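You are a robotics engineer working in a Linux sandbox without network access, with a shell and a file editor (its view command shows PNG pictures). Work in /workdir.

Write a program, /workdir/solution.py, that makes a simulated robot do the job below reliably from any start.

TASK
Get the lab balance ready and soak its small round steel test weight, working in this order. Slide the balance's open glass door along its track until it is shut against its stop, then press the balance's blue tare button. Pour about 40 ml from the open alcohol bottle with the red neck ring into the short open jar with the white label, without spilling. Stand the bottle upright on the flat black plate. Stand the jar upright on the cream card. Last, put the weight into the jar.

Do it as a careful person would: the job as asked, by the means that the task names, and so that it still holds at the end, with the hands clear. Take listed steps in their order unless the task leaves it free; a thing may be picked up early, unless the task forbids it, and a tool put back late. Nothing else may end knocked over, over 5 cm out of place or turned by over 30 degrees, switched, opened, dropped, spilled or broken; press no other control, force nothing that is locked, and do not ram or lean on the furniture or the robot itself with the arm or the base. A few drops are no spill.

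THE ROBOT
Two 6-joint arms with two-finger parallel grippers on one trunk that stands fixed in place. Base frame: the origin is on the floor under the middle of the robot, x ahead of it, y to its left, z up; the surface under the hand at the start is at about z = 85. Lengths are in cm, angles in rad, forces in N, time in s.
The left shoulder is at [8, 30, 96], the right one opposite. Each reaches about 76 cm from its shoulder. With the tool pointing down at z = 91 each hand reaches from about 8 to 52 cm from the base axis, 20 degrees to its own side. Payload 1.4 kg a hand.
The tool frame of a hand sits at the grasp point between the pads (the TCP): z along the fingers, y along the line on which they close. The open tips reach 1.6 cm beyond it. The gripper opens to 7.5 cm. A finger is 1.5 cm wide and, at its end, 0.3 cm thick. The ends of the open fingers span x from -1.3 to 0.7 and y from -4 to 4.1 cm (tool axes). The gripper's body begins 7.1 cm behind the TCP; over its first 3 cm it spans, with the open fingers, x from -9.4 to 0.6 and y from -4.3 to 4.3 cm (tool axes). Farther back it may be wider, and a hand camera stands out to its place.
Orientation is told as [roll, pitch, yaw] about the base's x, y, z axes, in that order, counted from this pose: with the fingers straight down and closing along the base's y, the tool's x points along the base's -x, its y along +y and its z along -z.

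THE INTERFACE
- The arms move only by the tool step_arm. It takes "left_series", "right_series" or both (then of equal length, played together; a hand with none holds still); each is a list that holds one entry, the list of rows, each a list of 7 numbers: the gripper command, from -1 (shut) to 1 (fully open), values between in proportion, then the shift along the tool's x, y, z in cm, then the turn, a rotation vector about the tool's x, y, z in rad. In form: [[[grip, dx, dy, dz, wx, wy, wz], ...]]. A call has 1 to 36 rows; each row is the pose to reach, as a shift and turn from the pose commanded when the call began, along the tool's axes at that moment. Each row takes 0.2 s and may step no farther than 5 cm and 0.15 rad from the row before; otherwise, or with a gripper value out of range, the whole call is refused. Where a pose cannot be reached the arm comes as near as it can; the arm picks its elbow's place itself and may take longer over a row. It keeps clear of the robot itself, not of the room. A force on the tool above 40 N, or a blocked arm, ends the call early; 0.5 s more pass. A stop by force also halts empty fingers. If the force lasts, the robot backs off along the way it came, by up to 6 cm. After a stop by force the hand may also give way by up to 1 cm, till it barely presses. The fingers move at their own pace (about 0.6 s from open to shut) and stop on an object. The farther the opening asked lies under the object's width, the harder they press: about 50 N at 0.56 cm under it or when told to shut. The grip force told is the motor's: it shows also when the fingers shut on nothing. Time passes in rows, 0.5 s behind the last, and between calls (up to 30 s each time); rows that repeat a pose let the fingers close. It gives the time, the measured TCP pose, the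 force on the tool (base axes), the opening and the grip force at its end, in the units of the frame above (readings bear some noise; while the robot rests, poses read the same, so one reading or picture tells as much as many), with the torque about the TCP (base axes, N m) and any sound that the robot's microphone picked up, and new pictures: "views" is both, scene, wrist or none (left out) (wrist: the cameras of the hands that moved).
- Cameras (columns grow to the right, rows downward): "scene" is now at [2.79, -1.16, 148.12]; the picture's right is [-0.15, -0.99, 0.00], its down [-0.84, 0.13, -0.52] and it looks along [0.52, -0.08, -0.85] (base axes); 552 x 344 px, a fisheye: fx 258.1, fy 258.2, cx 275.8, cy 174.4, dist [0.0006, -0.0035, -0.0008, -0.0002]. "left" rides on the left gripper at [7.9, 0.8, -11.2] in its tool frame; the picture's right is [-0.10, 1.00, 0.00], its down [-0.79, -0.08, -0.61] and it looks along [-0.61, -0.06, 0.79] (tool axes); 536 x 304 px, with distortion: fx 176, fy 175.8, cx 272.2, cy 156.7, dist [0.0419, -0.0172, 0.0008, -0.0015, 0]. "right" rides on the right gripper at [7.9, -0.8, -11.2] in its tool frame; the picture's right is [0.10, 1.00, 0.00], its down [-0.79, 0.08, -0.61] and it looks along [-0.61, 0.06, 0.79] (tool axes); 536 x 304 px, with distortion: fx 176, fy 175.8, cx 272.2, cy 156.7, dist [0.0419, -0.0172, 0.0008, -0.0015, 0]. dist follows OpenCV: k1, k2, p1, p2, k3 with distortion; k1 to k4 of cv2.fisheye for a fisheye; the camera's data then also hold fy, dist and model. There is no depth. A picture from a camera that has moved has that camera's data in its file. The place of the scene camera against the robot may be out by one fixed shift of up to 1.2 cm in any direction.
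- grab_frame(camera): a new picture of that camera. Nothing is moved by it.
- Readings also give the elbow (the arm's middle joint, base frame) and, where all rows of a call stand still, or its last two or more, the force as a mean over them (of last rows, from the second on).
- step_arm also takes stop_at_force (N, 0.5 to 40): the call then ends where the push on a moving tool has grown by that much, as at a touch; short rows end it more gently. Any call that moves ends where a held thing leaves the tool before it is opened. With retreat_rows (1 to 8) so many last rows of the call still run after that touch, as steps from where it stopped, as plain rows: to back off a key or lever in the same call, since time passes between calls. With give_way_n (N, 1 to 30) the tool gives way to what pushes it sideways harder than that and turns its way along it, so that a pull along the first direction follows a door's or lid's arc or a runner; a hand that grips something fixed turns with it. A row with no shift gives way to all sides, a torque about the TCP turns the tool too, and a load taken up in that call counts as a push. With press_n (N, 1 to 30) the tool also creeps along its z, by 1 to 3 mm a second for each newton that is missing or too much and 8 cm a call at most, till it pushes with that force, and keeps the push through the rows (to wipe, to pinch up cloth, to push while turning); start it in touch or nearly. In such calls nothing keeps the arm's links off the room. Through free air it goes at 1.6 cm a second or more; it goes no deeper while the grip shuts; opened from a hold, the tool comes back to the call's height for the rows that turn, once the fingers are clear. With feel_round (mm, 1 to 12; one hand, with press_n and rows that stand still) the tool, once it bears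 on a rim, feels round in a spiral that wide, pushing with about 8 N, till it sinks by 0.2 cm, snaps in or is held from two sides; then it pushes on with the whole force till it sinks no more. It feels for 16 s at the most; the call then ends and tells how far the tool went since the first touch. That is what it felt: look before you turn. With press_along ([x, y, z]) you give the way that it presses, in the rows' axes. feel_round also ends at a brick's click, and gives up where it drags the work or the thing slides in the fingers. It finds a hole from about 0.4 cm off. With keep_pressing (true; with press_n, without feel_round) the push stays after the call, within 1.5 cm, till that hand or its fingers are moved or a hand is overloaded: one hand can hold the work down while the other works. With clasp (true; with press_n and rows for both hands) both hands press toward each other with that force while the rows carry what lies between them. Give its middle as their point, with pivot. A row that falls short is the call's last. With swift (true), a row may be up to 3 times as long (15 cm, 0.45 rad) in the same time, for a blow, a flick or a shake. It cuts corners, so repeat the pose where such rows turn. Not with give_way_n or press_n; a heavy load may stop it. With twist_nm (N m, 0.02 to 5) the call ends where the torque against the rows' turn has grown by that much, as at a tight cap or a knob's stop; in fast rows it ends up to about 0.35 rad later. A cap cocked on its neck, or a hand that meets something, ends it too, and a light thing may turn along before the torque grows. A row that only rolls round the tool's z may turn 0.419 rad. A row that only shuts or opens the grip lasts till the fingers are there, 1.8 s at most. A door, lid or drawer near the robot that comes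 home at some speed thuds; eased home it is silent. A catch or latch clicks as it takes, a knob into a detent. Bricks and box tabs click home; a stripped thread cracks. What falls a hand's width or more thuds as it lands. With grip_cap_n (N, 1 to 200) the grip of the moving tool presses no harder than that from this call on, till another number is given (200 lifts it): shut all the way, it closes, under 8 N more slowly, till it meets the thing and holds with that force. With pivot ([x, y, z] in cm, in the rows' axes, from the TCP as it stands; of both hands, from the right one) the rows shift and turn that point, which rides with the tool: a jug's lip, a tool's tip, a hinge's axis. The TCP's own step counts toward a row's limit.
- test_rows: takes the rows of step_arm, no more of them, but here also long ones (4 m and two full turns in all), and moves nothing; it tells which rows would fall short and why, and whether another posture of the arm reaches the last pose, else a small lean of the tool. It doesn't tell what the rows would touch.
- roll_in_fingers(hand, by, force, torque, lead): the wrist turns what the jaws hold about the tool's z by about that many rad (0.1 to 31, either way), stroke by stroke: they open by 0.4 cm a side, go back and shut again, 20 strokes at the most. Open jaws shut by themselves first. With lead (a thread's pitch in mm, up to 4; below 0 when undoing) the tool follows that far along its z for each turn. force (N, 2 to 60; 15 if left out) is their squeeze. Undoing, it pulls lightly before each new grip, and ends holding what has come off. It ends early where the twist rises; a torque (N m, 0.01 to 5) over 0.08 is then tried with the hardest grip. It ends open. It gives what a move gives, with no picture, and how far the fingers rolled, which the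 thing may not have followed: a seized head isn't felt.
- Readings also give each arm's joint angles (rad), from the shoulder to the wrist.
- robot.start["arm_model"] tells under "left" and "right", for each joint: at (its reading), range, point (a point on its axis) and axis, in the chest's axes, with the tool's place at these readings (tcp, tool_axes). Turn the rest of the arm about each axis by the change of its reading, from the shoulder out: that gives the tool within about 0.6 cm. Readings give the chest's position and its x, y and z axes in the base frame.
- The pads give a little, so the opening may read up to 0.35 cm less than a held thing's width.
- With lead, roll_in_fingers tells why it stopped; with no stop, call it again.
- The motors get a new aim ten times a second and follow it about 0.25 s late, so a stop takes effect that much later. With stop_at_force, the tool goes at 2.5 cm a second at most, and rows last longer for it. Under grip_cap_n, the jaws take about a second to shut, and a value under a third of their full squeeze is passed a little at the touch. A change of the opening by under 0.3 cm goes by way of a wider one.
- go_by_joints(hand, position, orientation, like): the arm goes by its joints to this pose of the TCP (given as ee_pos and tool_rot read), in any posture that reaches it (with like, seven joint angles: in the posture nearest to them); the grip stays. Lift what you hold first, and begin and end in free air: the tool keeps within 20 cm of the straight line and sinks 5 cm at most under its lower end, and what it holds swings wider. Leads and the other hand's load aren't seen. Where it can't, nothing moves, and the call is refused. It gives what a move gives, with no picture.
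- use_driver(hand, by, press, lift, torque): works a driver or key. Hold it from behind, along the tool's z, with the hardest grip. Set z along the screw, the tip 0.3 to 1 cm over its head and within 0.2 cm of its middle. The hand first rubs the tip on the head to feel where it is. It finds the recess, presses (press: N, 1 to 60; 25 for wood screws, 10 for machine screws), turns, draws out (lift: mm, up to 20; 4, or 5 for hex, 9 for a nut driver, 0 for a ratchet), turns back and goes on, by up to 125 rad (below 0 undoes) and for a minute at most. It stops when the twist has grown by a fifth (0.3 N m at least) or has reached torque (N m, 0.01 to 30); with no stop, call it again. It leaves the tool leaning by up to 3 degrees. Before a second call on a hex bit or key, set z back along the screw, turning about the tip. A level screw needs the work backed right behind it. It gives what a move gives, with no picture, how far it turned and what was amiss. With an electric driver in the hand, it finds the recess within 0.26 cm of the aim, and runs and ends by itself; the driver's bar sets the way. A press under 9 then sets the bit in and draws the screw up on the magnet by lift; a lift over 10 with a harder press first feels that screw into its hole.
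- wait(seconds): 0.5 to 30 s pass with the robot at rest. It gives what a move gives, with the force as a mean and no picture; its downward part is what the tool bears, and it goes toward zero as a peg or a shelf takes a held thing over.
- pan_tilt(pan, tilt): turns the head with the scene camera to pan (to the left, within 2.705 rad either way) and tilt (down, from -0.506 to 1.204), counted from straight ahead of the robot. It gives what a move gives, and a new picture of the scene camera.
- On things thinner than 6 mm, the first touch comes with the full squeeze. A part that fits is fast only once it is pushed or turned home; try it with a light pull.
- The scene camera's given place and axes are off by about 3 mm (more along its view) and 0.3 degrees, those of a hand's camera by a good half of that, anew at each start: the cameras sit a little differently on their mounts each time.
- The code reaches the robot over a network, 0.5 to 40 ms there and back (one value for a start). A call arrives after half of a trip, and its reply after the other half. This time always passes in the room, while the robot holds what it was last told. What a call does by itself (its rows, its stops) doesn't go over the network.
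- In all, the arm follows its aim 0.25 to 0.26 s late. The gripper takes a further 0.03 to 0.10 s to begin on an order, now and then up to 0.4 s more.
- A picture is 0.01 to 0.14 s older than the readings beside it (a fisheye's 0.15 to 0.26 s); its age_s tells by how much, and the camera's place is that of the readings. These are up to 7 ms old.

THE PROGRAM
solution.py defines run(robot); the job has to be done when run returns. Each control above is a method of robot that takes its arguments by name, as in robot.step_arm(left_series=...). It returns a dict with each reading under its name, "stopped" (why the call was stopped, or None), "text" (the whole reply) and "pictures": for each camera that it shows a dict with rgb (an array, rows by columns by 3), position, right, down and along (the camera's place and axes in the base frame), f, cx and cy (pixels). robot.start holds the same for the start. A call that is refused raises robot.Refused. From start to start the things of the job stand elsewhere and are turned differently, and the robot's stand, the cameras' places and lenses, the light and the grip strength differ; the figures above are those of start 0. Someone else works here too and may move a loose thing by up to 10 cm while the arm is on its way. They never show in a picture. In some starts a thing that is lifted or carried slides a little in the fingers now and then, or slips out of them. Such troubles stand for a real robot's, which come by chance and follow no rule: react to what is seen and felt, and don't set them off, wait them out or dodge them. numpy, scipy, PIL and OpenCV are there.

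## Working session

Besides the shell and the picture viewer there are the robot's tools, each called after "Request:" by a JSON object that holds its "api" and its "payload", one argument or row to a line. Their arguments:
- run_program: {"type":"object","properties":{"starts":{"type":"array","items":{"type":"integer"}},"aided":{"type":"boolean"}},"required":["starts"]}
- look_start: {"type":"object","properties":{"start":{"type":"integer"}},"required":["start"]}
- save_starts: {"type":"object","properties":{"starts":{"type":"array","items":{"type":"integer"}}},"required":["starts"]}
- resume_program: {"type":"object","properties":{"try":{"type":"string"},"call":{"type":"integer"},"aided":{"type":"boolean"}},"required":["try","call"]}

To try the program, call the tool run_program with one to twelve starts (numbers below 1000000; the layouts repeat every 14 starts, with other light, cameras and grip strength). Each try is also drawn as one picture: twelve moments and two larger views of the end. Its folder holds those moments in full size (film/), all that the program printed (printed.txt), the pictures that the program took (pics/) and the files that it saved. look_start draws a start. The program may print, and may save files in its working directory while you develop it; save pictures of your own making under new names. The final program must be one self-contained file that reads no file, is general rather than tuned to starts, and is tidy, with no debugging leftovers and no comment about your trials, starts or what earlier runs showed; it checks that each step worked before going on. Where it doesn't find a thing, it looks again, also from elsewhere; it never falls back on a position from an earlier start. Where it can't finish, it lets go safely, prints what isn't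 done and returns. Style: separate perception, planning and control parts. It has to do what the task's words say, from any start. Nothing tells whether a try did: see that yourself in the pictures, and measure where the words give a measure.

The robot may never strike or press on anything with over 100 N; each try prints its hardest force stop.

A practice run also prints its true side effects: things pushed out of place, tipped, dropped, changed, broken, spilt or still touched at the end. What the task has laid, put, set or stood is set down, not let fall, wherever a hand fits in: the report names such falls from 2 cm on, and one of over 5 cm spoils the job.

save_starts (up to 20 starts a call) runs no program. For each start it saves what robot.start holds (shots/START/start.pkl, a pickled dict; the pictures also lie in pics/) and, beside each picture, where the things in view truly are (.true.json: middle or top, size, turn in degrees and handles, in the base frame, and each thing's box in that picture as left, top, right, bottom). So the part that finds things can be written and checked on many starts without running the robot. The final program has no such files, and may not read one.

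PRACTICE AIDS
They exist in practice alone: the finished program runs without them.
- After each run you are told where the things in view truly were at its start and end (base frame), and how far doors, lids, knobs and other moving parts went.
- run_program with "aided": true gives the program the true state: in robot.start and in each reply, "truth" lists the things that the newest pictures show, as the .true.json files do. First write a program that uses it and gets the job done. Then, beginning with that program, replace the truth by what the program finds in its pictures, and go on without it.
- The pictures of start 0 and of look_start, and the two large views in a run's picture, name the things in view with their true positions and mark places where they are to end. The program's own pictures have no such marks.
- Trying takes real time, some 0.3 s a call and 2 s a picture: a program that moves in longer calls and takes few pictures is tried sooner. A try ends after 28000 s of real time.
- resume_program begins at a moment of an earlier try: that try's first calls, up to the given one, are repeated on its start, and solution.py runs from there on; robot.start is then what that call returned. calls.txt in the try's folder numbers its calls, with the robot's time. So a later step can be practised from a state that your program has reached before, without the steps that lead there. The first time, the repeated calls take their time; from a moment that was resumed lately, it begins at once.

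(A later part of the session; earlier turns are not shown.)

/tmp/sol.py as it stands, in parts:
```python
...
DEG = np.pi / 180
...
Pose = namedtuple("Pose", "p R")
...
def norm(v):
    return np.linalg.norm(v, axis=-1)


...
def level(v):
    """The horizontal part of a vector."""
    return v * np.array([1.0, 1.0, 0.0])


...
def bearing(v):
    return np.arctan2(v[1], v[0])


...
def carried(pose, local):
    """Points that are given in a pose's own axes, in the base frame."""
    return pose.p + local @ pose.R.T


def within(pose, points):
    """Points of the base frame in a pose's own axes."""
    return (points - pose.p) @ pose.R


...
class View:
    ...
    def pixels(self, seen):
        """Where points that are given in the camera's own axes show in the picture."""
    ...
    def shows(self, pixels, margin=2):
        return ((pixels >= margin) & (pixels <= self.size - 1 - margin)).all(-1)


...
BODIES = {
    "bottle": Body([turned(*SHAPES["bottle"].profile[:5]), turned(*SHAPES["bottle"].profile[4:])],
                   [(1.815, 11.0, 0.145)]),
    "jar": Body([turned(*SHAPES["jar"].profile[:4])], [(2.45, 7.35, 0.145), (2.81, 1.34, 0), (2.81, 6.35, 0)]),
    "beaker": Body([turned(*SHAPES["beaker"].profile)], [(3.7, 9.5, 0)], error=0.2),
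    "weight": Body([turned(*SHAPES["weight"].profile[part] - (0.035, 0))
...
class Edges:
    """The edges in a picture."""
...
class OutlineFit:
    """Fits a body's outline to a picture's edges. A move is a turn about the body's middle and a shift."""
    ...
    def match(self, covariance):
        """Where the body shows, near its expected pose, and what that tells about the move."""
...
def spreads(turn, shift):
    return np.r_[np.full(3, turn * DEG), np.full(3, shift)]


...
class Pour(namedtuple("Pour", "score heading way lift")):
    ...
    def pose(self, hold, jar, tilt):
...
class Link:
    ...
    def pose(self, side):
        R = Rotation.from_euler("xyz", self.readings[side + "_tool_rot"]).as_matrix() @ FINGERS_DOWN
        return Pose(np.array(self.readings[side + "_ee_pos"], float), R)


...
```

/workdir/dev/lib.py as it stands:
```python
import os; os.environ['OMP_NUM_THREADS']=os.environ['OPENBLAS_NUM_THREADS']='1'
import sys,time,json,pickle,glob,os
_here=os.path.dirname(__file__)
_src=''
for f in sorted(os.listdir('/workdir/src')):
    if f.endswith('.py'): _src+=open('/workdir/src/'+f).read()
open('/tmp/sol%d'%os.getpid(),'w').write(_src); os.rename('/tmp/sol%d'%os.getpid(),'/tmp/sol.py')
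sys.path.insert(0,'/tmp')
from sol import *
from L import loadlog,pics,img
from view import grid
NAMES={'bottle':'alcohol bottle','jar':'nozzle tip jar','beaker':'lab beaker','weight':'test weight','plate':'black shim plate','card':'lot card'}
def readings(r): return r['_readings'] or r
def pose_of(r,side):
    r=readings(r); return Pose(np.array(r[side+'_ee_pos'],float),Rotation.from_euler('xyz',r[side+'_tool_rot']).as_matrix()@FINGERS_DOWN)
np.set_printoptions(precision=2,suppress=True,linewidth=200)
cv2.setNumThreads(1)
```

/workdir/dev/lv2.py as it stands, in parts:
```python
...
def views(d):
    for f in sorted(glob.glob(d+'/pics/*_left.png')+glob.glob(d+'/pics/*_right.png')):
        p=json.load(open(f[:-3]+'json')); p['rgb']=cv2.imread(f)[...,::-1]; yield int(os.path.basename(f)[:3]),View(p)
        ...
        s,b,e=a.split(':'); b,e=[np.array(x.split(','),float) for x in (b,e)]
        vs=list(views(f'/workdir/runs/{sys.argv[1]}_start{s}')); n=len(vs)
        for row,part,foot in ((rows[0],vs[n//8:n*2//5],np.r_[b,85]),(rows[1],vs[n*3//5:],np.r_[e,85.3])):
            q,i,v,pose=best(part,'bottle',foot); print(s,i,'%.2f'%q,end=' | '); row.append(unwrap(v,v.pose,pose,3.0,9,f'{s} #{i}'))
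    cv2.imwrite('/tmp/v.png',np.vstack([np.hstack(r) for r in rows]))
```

```bash
cd /workdir; cat src/1b_bodies.py; sed -n 1,110p src/0_base.py
```

```text
class Convex:
    """The convex hull of some points."""

    def __init__(self, points):
        points = np.array(points, float)
        hull = ConvexHull(points)
        self.corners, self.planes = points[hull.vertices], hull.equations
        faces, corners = np.nonzero(hull.neighbors > np.arange(len(hull.neighbors))[:, None])
        self.faces = np.stack([faces, hull.neighbors[faces, corners]], -1)
        self.edges = points[np.stack([hull.simplices[faces, (corners + k) % 3] for k in (1, 2)], -1)]

    def outline(self, eye):
        facing = self.planes @ np.r_[eye, 1] > 0
        return self.edges[facing[self.faces].sum(1) == 1]

    def depth(self, points):
        return -(points @ self.planes[:, :3].T + self.planes[:, 3]).max(-1)

    def holds(self, points, grow=0.0):
        return self.depth(points) > -grow

    def covers(self, eye, points, grow=0.0, reach=1.0):
        """Whether the sights from the eye to these points, reach times as long, pass through it."""
        slopes = (points - eye) @ self.planes[:, :3].T + 1e-12
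        crossings = (grow - self.planes @ np.r_[eye, 1]) / slopes
        return np.where(slopes < 0, crossings, 0).max(1) < np.where(slopes > 0, crossings, reach).min(1)


class Body:
    """How a thing looks: convex parts, rings (radius, height, half thickness), and its error in cm."""

    def __init__(self, parts, rings=(), error=0.04):
        self.parts, self.rings, self.error = [Convex(part) for part in parts], rings, error
        corners = np.vstack(parts)
        self.middle = (corners.min(0) + corners.max(0)) / 2
        self.size = norm(corners - self.middle).max()

    def outline(self, eye, count):
        """Evenly spread points on the edges that the eye sees, and the edges' directions."""
        groups = [part.outline(eye) for part in self.parts]
        for radius, height, thickness in self.rings:
            line = circle(radius, height, 32)
            aside = unit(np.cross(np.cross(UP, line), line - eye))
            for offset in {-thickness, thickness}:
                groups.append(np.stack([line + offset * aside, np.roll(line + offset * aside, 1, 0)], 1))
        edges, owner = np.vstack(groups), np.repeat(np.arange(len(groups)), [len(group) for group in groups])
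        ends = np.r_[0, np.cumsum(norm(unit(edges[:, 1] - eye) - unit(edges[:, 0] - eye)))]
        index = np.interp((np.arange(count) + 0.5) / count * ends[-1], ends, np.arange(len(ends)))
        whole = index.astype(int)
        spans = edges[whole, 1] - edges[whole, 0]
        points, shown = edges[whole, 0] + (index - whole)[:, None] * spans, np.ones(count, bool)
        for k, part in enumerate(self.parts):
            others = (owner[whole] != k) & (owner[whole] < len(self.parts))
            shown &= ~(others & part.covers(eye, points, reach=9.0))
        return points[shown], unit(spans[shown])

    def covers(self, eye, points, grow=0.0):
        return np.any([part.covers(eye, points, grow) for part in self.parts], 0)


BALL = unit(np.array([way for way in product((-1, 0, 1), repeat=3) if any(way)], float))


def box(low, high):
    return lattice(*zip(low, high))


def turned(*profile):
    return np.vstack([circle(radius, height, 32) for radius, height in profile])


def rounded(*corners):
    """Points of a block with rounded edges, from the middles of the corners on its +y side."""
    return np.vstack([0.64 * BALL + (x, side * y, z) for (x, y, z), side in product(corners, (-1, 1))])


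def flat_body(name):
    length, width, thickness = FLATS[name]
    return Body([box((-length / 2, -width / 2, 0), (length / 2, width / 2, thickness))])


def on_panel(points):
    """Points given from the tare button (down the panel, toward the door's side, out of the panel)."""
    normal = Balance.PANEL_NORMAL
    return Balance.BUTTON + points @ np.array([(normal[2], 0, -normal[0]), (0, 1, 0), normal])


def hand_body(opening):
    fingers = [finger_balls(opening, (side,))[:, :3] for side in (-1, 1)]
    return Body(fingers + [box((-9.9, -4.6, -22), (0.9, 4.6, -6.0))])


def forearm_body(links):
    return Body([np.vstack([ball + (LINK_RADIUS + 1) * BALL for ball in links[:-1]])])


def fingertips_body(opening):
    corners = [(0.65, 0.02, 1.52), (0.65, 0.24, 1.52), (-0.6, 0.02, 1.52), (-0.6, 0.12, 1.52),
               (0.65, 0.07, -1.5), (0.65, 0.8, -1.5), (-3.07, 0.07, -1.5), (-3.07, 0.17, -1.5)]
    return Body([(np.array(corners) + (0, opening / 2, 0)) * (1, side, 1) for side in (-1, 1)])


BODIES = {
    "bottle": Body([turned(*SHAPES["bottle"].profile[:5]), turned(*SHAPES["bottle"].profile[4:])],
                   [(1.815, 11.0, 0.145)]),
    "jar": Body([turned(*SHAPES["jar"].profile[:4])], [(2.45, 7.35, 0.145), (2.81, 1.34, 0), (2.81, 6.35, 0)]),
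    "beaker": Body([turned(*SHAPES["beaker"].profile)], [(3.7, 9.5, 0)], error=0.2),
    "weight": Body([turned(*SHAPES["weight"].profile[part] - (0.035, 0))
                    for part in (slice(3), slice(3, 5), slice(4, None))]),
    "plate": flat_body("plate"),
    "card": flat_body("card"),
    "balance": Body([rounded((-16, 9.65, 1.4), (6, 9.65, 1.4), (6, 10, 7.3), (-15.8, 10, 7.3)),
                     rounded((5, 9.4, 1.4), (16.2, 9.4, 1.4), (14.75, 9.5, 3.1), (5, 9.5, 7.2)),
                     rounded((-15.85, 9.9, 8), (-11.65, 9.9, 8), (-11.65, 9.9, 30.4), (-15.85, 9.9, 30.4)),
                     box((5.6, 9.75, 8), (6.5, 10.6, 31)), box((5.6, -10.6, 8), (6.5, -9.75, 31))], error=0.15),
    "button": Body([on_panel(box((-0.67, -1.06, -0.3), (0.67, 1.06, -0.05))),
                    on_panel(box((-1.76, -13.1, -0.26), (1.84, -3.0, -0.24)))]),
    "knob": Body([turned((0.55, -1.43), (0.67, 0.35), (0.52, 0.5))[:, (0, 2, 1)] + Balance.KNOB_SHUT]),
}
# How a thing rests on the bench: its pose against the spot where it is.
STANDING = Pose(np.zeros(3), np.eye(3))
LYING = Pose(np.array([-WEIGHT_MIDDLE, 0.0, SHAPES["weight"].radius]), rot([0, np.pi / 2, 0]))
# The least share of its outline that must lie on edges for a thing to count as seen.
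LEAST_QUALITY = {"balance": 0.65, "button": 0.62, "knob": 0.5, "card": 0.62, "plate": 0.6, "bottle": 0.43,
                 "jar": 0.42, "beaker": 0.48, "weight": 0.56, "lying weight": 0.33, "fingers": 0.7}
"""Shut the balance's door, tare it, pour alcohol into the jar, stand both away and soak the weight.

The file has four parts: perception, planning, control, and the job that ties them together.
Lengths are in cm, angles in rad, forces in N and volumes in ml; places are in the base frame.
"""
from collections import namedtuple
from functools import partial
from itertools import product

import cv2
import numpy as np
from scipy import ndimage
from scipy.sparse.csgraph import dijkstra
from scipy.spatial import ConvexHull, KDTree
from scipy.spatial.transform import Rotation

DEG = np.pi / 180
UP = np.array([0.0, 0.0, 1.0])
BENCH = 85.0
SIDES = ("left", "right")


class Failed(Exception):
    """A step could not be done."""


# ======================================================================================
# Shapes of the things
# ======================================================================================

class Round:
    """A turned shape, given by (radius, height) pairs from its foot to its top."""

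    def __init__(self, *profile):
        self.profile = np.array(profile, float)
        self.radius = self.profile[:, 0].max()
        self.height = self.profile[-1, 1]

    def radius_at(self, height):
        return np.interp(height, self.profile[:, 1], self.profile[:, 0])


SHAPES = {
    "bottle": Round((2.68, 0), (3.1, 0.34), (3.1, 9.55), (2.66, 10.1), (1.67, 10.9), (1.67, 12.8)),
    "jar": Round((2.5, 0), (2.8, 0.4), (2.8, 6.55), (2.5, 7.2), (2.35, 7.7), (2.35, 8.8)),
    "beaker": Round((3.5, 0), (3.5, 9.0), (3.8, 9.5)),
    "weight": Round((1.2, 0), (1.2, 2.43), (0.9, 2.59), (0.4, 2.6), (0.4, 3.1), (0.74, 3.23), (0.74, 3.47), (0.5, 3.6)),
}
FLATS = {"plate": (9.2, 6.2, 0.3), "card": (10.5, 7.4, 0.03)}
SUPPORTS = {"bottle": "plate", "jar": "card"}
CARRYING_HEIGHTS = {"bottle": 2.2, "jar": 2.2, "weight": 1.4}
LOADS = {"bottle": 1.5, "jar": 1.0, "weight": 1.0}
SQUEEZES = {"bottle": 30.0, "jar": 20.0, "weight": 15.0}
WIDTHS = {"bottle": 6.2, "jar": 5.6, "weight": 1.5}
LIP_RADIUS = 1.5
MOUTH_RADIUS = 2.15
WEIGHT_HEAD, WEIGHT_MIDDLE = 3.3, 1.5
# The tilt at which the alcohol reaches the bottle's lip, and how much runs out with each further rad.
FIRST_DROP, POURED_PER_TILT = 76.15 * DEG, 7.8 / DEG
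AMOUNT = 40.0


class Balance:
    """The balance at a place. Its own axes point to its front, out of its door, and up."""

    BUTTON = np.array([9.37, 6.02, 6.2])
    PANEL_NORMAL = np.array([0.38, 0.0, 0.925])
    KNOB_SHUT = np.array([3.0, 11.9, 19.7])
    TRACK = 10.8

    def __init__(self, x, y, yaw, gap=TRACK):
        self.origin = np.array([x, y, BENCH])
        self.yaw = yaw
        self.axes = rot(UP * yaw)
        self.gap = gap

    def place(self, local):
        return self.origin + np.asarray(local) @ self.axes.T

    def local(self, points):
        return (points - self.origin) @ self.axes

    def knob(self, gap=None):
        return self.place(self.KNOB_SHUT - [self.gap if gap is None else gap, 0, 0])


# ======================================================================================
# Poses and paths
# ======================================================================================

Pose = namedtuple("Pose", "p R")
FINGERS_DOWN = np.diag([-1.0, 1.0, -1.0])


def norm(v):
    return np.linalg.norm(v, axis=-1)


def unit(v):
    return v / norm(v)[..., None]


def level(v):
    """The horizontal part of a vector."""
    return v * np.array([1.0, 1.0, 0.0])


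def compass(heading):
    return np.array([np.cos(heading), np.sin(heading), 0.0])
```

```bash
cd /workdir/dev; cat > lv6.py <<'EOF'
# lv6.py RUN start:x,y ... : several views (different bearings) of the bottle on the plate, one row a start
from lv2 import *
def strip(view,pose,r,lo,hi,label):
    cam=view.pose; e=within(pose,cam.p); a0=bearing(e); half=np.arccos(r/norm(level(e)))*.98; st=.02
    A,Z=np.meshgrid(a0+np.linspace(-half,half,170),np.arange(hi,lo-.001,-st))
    px=view.pixels(within(cam,carried(pose,np.stack([r*np.cos(A),r*np.sin(A),Z],-1))))
    im=cv2.remap(np.float32(view.rgb[...,::-1]),np.float32(px),None,cv2.INTER_CUBIC)
    im=np.uint8(np.clip(128+2.5*(im-np.percentile(im,25,axis=(0,1))),0,255))
    for z in np.arange(lo,hi+.01,.5):
        y=int(round((hi-z)/st)); cv2.line(im,(0,y),(6,y),(0,255,255),1); cv2.line(im,(164,y),(170,y),(0,255,255),1)
        if z==int(z): cv2.putText(im,'%d'%z,(7,y+4),0,.35,(0,0,255),1)
    cv2.putText(im,label,(38,12),0,.4,(0,160,0),1); return im
rows=[]
for a in sys.argv[2:]:
    s,e=a.split(':'); e=np.array(e.split(','),float); d=f'/workdir/runs/{sys.argv[1]}_start{s}'
    vs=list(views(d)); n=len(vs); foot=np.r_[e,85.3]; out=[]
    for i,v in vs[n*2//5:]:
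        if not 12<norm(v.pose.p-foot)<45 or not v.shows(v.pixels(within(v.pose,foot+np.array([[0,0,0],[0,0,12.]]))),6).all(): continue
        m=OutlineFit(Edges(v),v.pose,BODIES['bottle'],Pose(foot,np.eye(3)),lambda p:np.zeros(len(p),bool)).match(np.diag(spreads(3,1.5)**2))
        if m.pose.R[2,2]>.99 and m.quality>.45: out.append((bearing(v.pose.p-foot)%(2*np.pi),i,m.quality,v,m.pose))
    out.sort(key=lambda o:o[0]); pick=[out[k] for k in np.linspace(0,len(out)-1,7).round().astype(int)]
    rows.append(np.hstack([strip(v,pose,2.95,3.5,7,f'{s} #{i} {b/DEG:.0f}') for b,i,q,v,pose in pick]))
cv2.imwrite('/tmp/v.png',np.vstack(rows))
EOF
python3 lv6.py 041 162:51.1,-13.7 167:32.7,-49.6 168:48.7,-8.7 170:56.4,-25.8 174:57.3,-17.3
```

```text
(no output)
```

View /tmp/v.png

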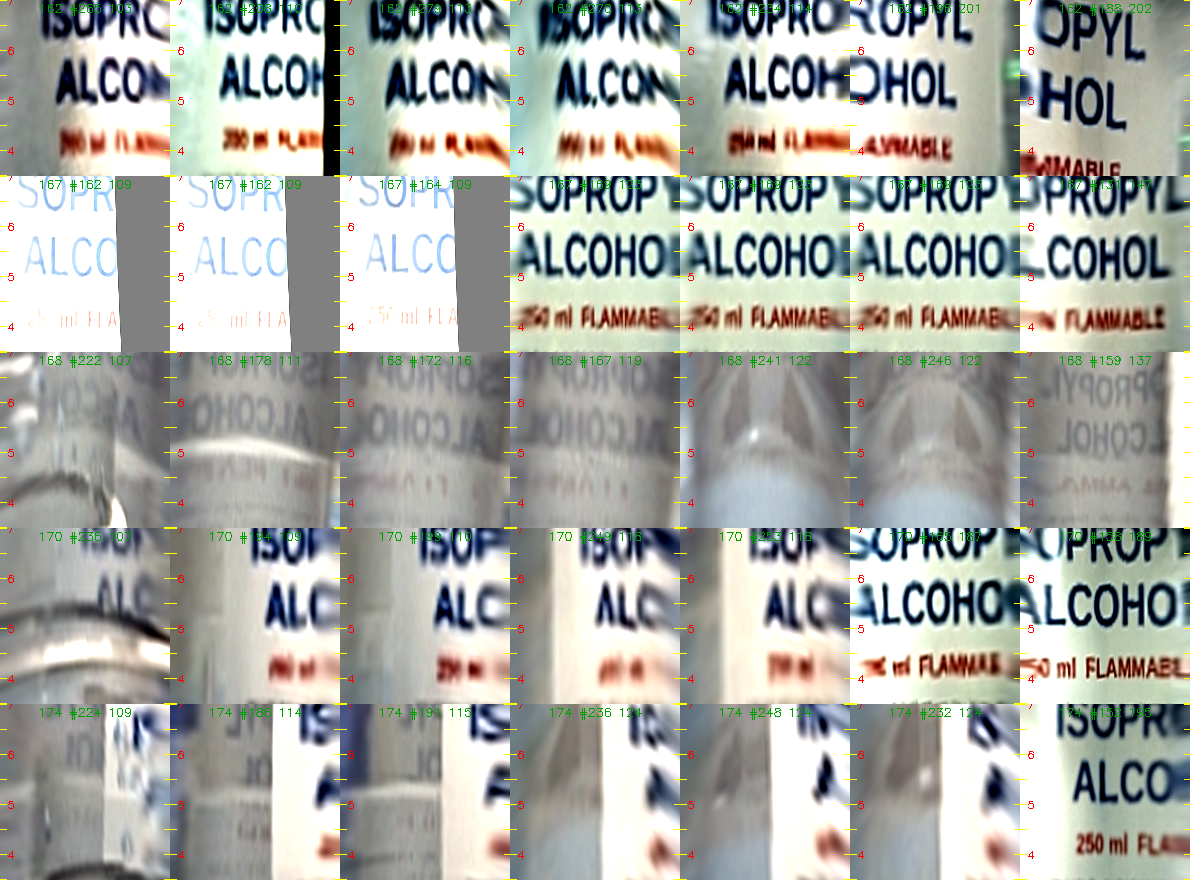

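```bash
cd /workdir; cmp solution.py dev/final_041.py && echo same
```

```text
same
```

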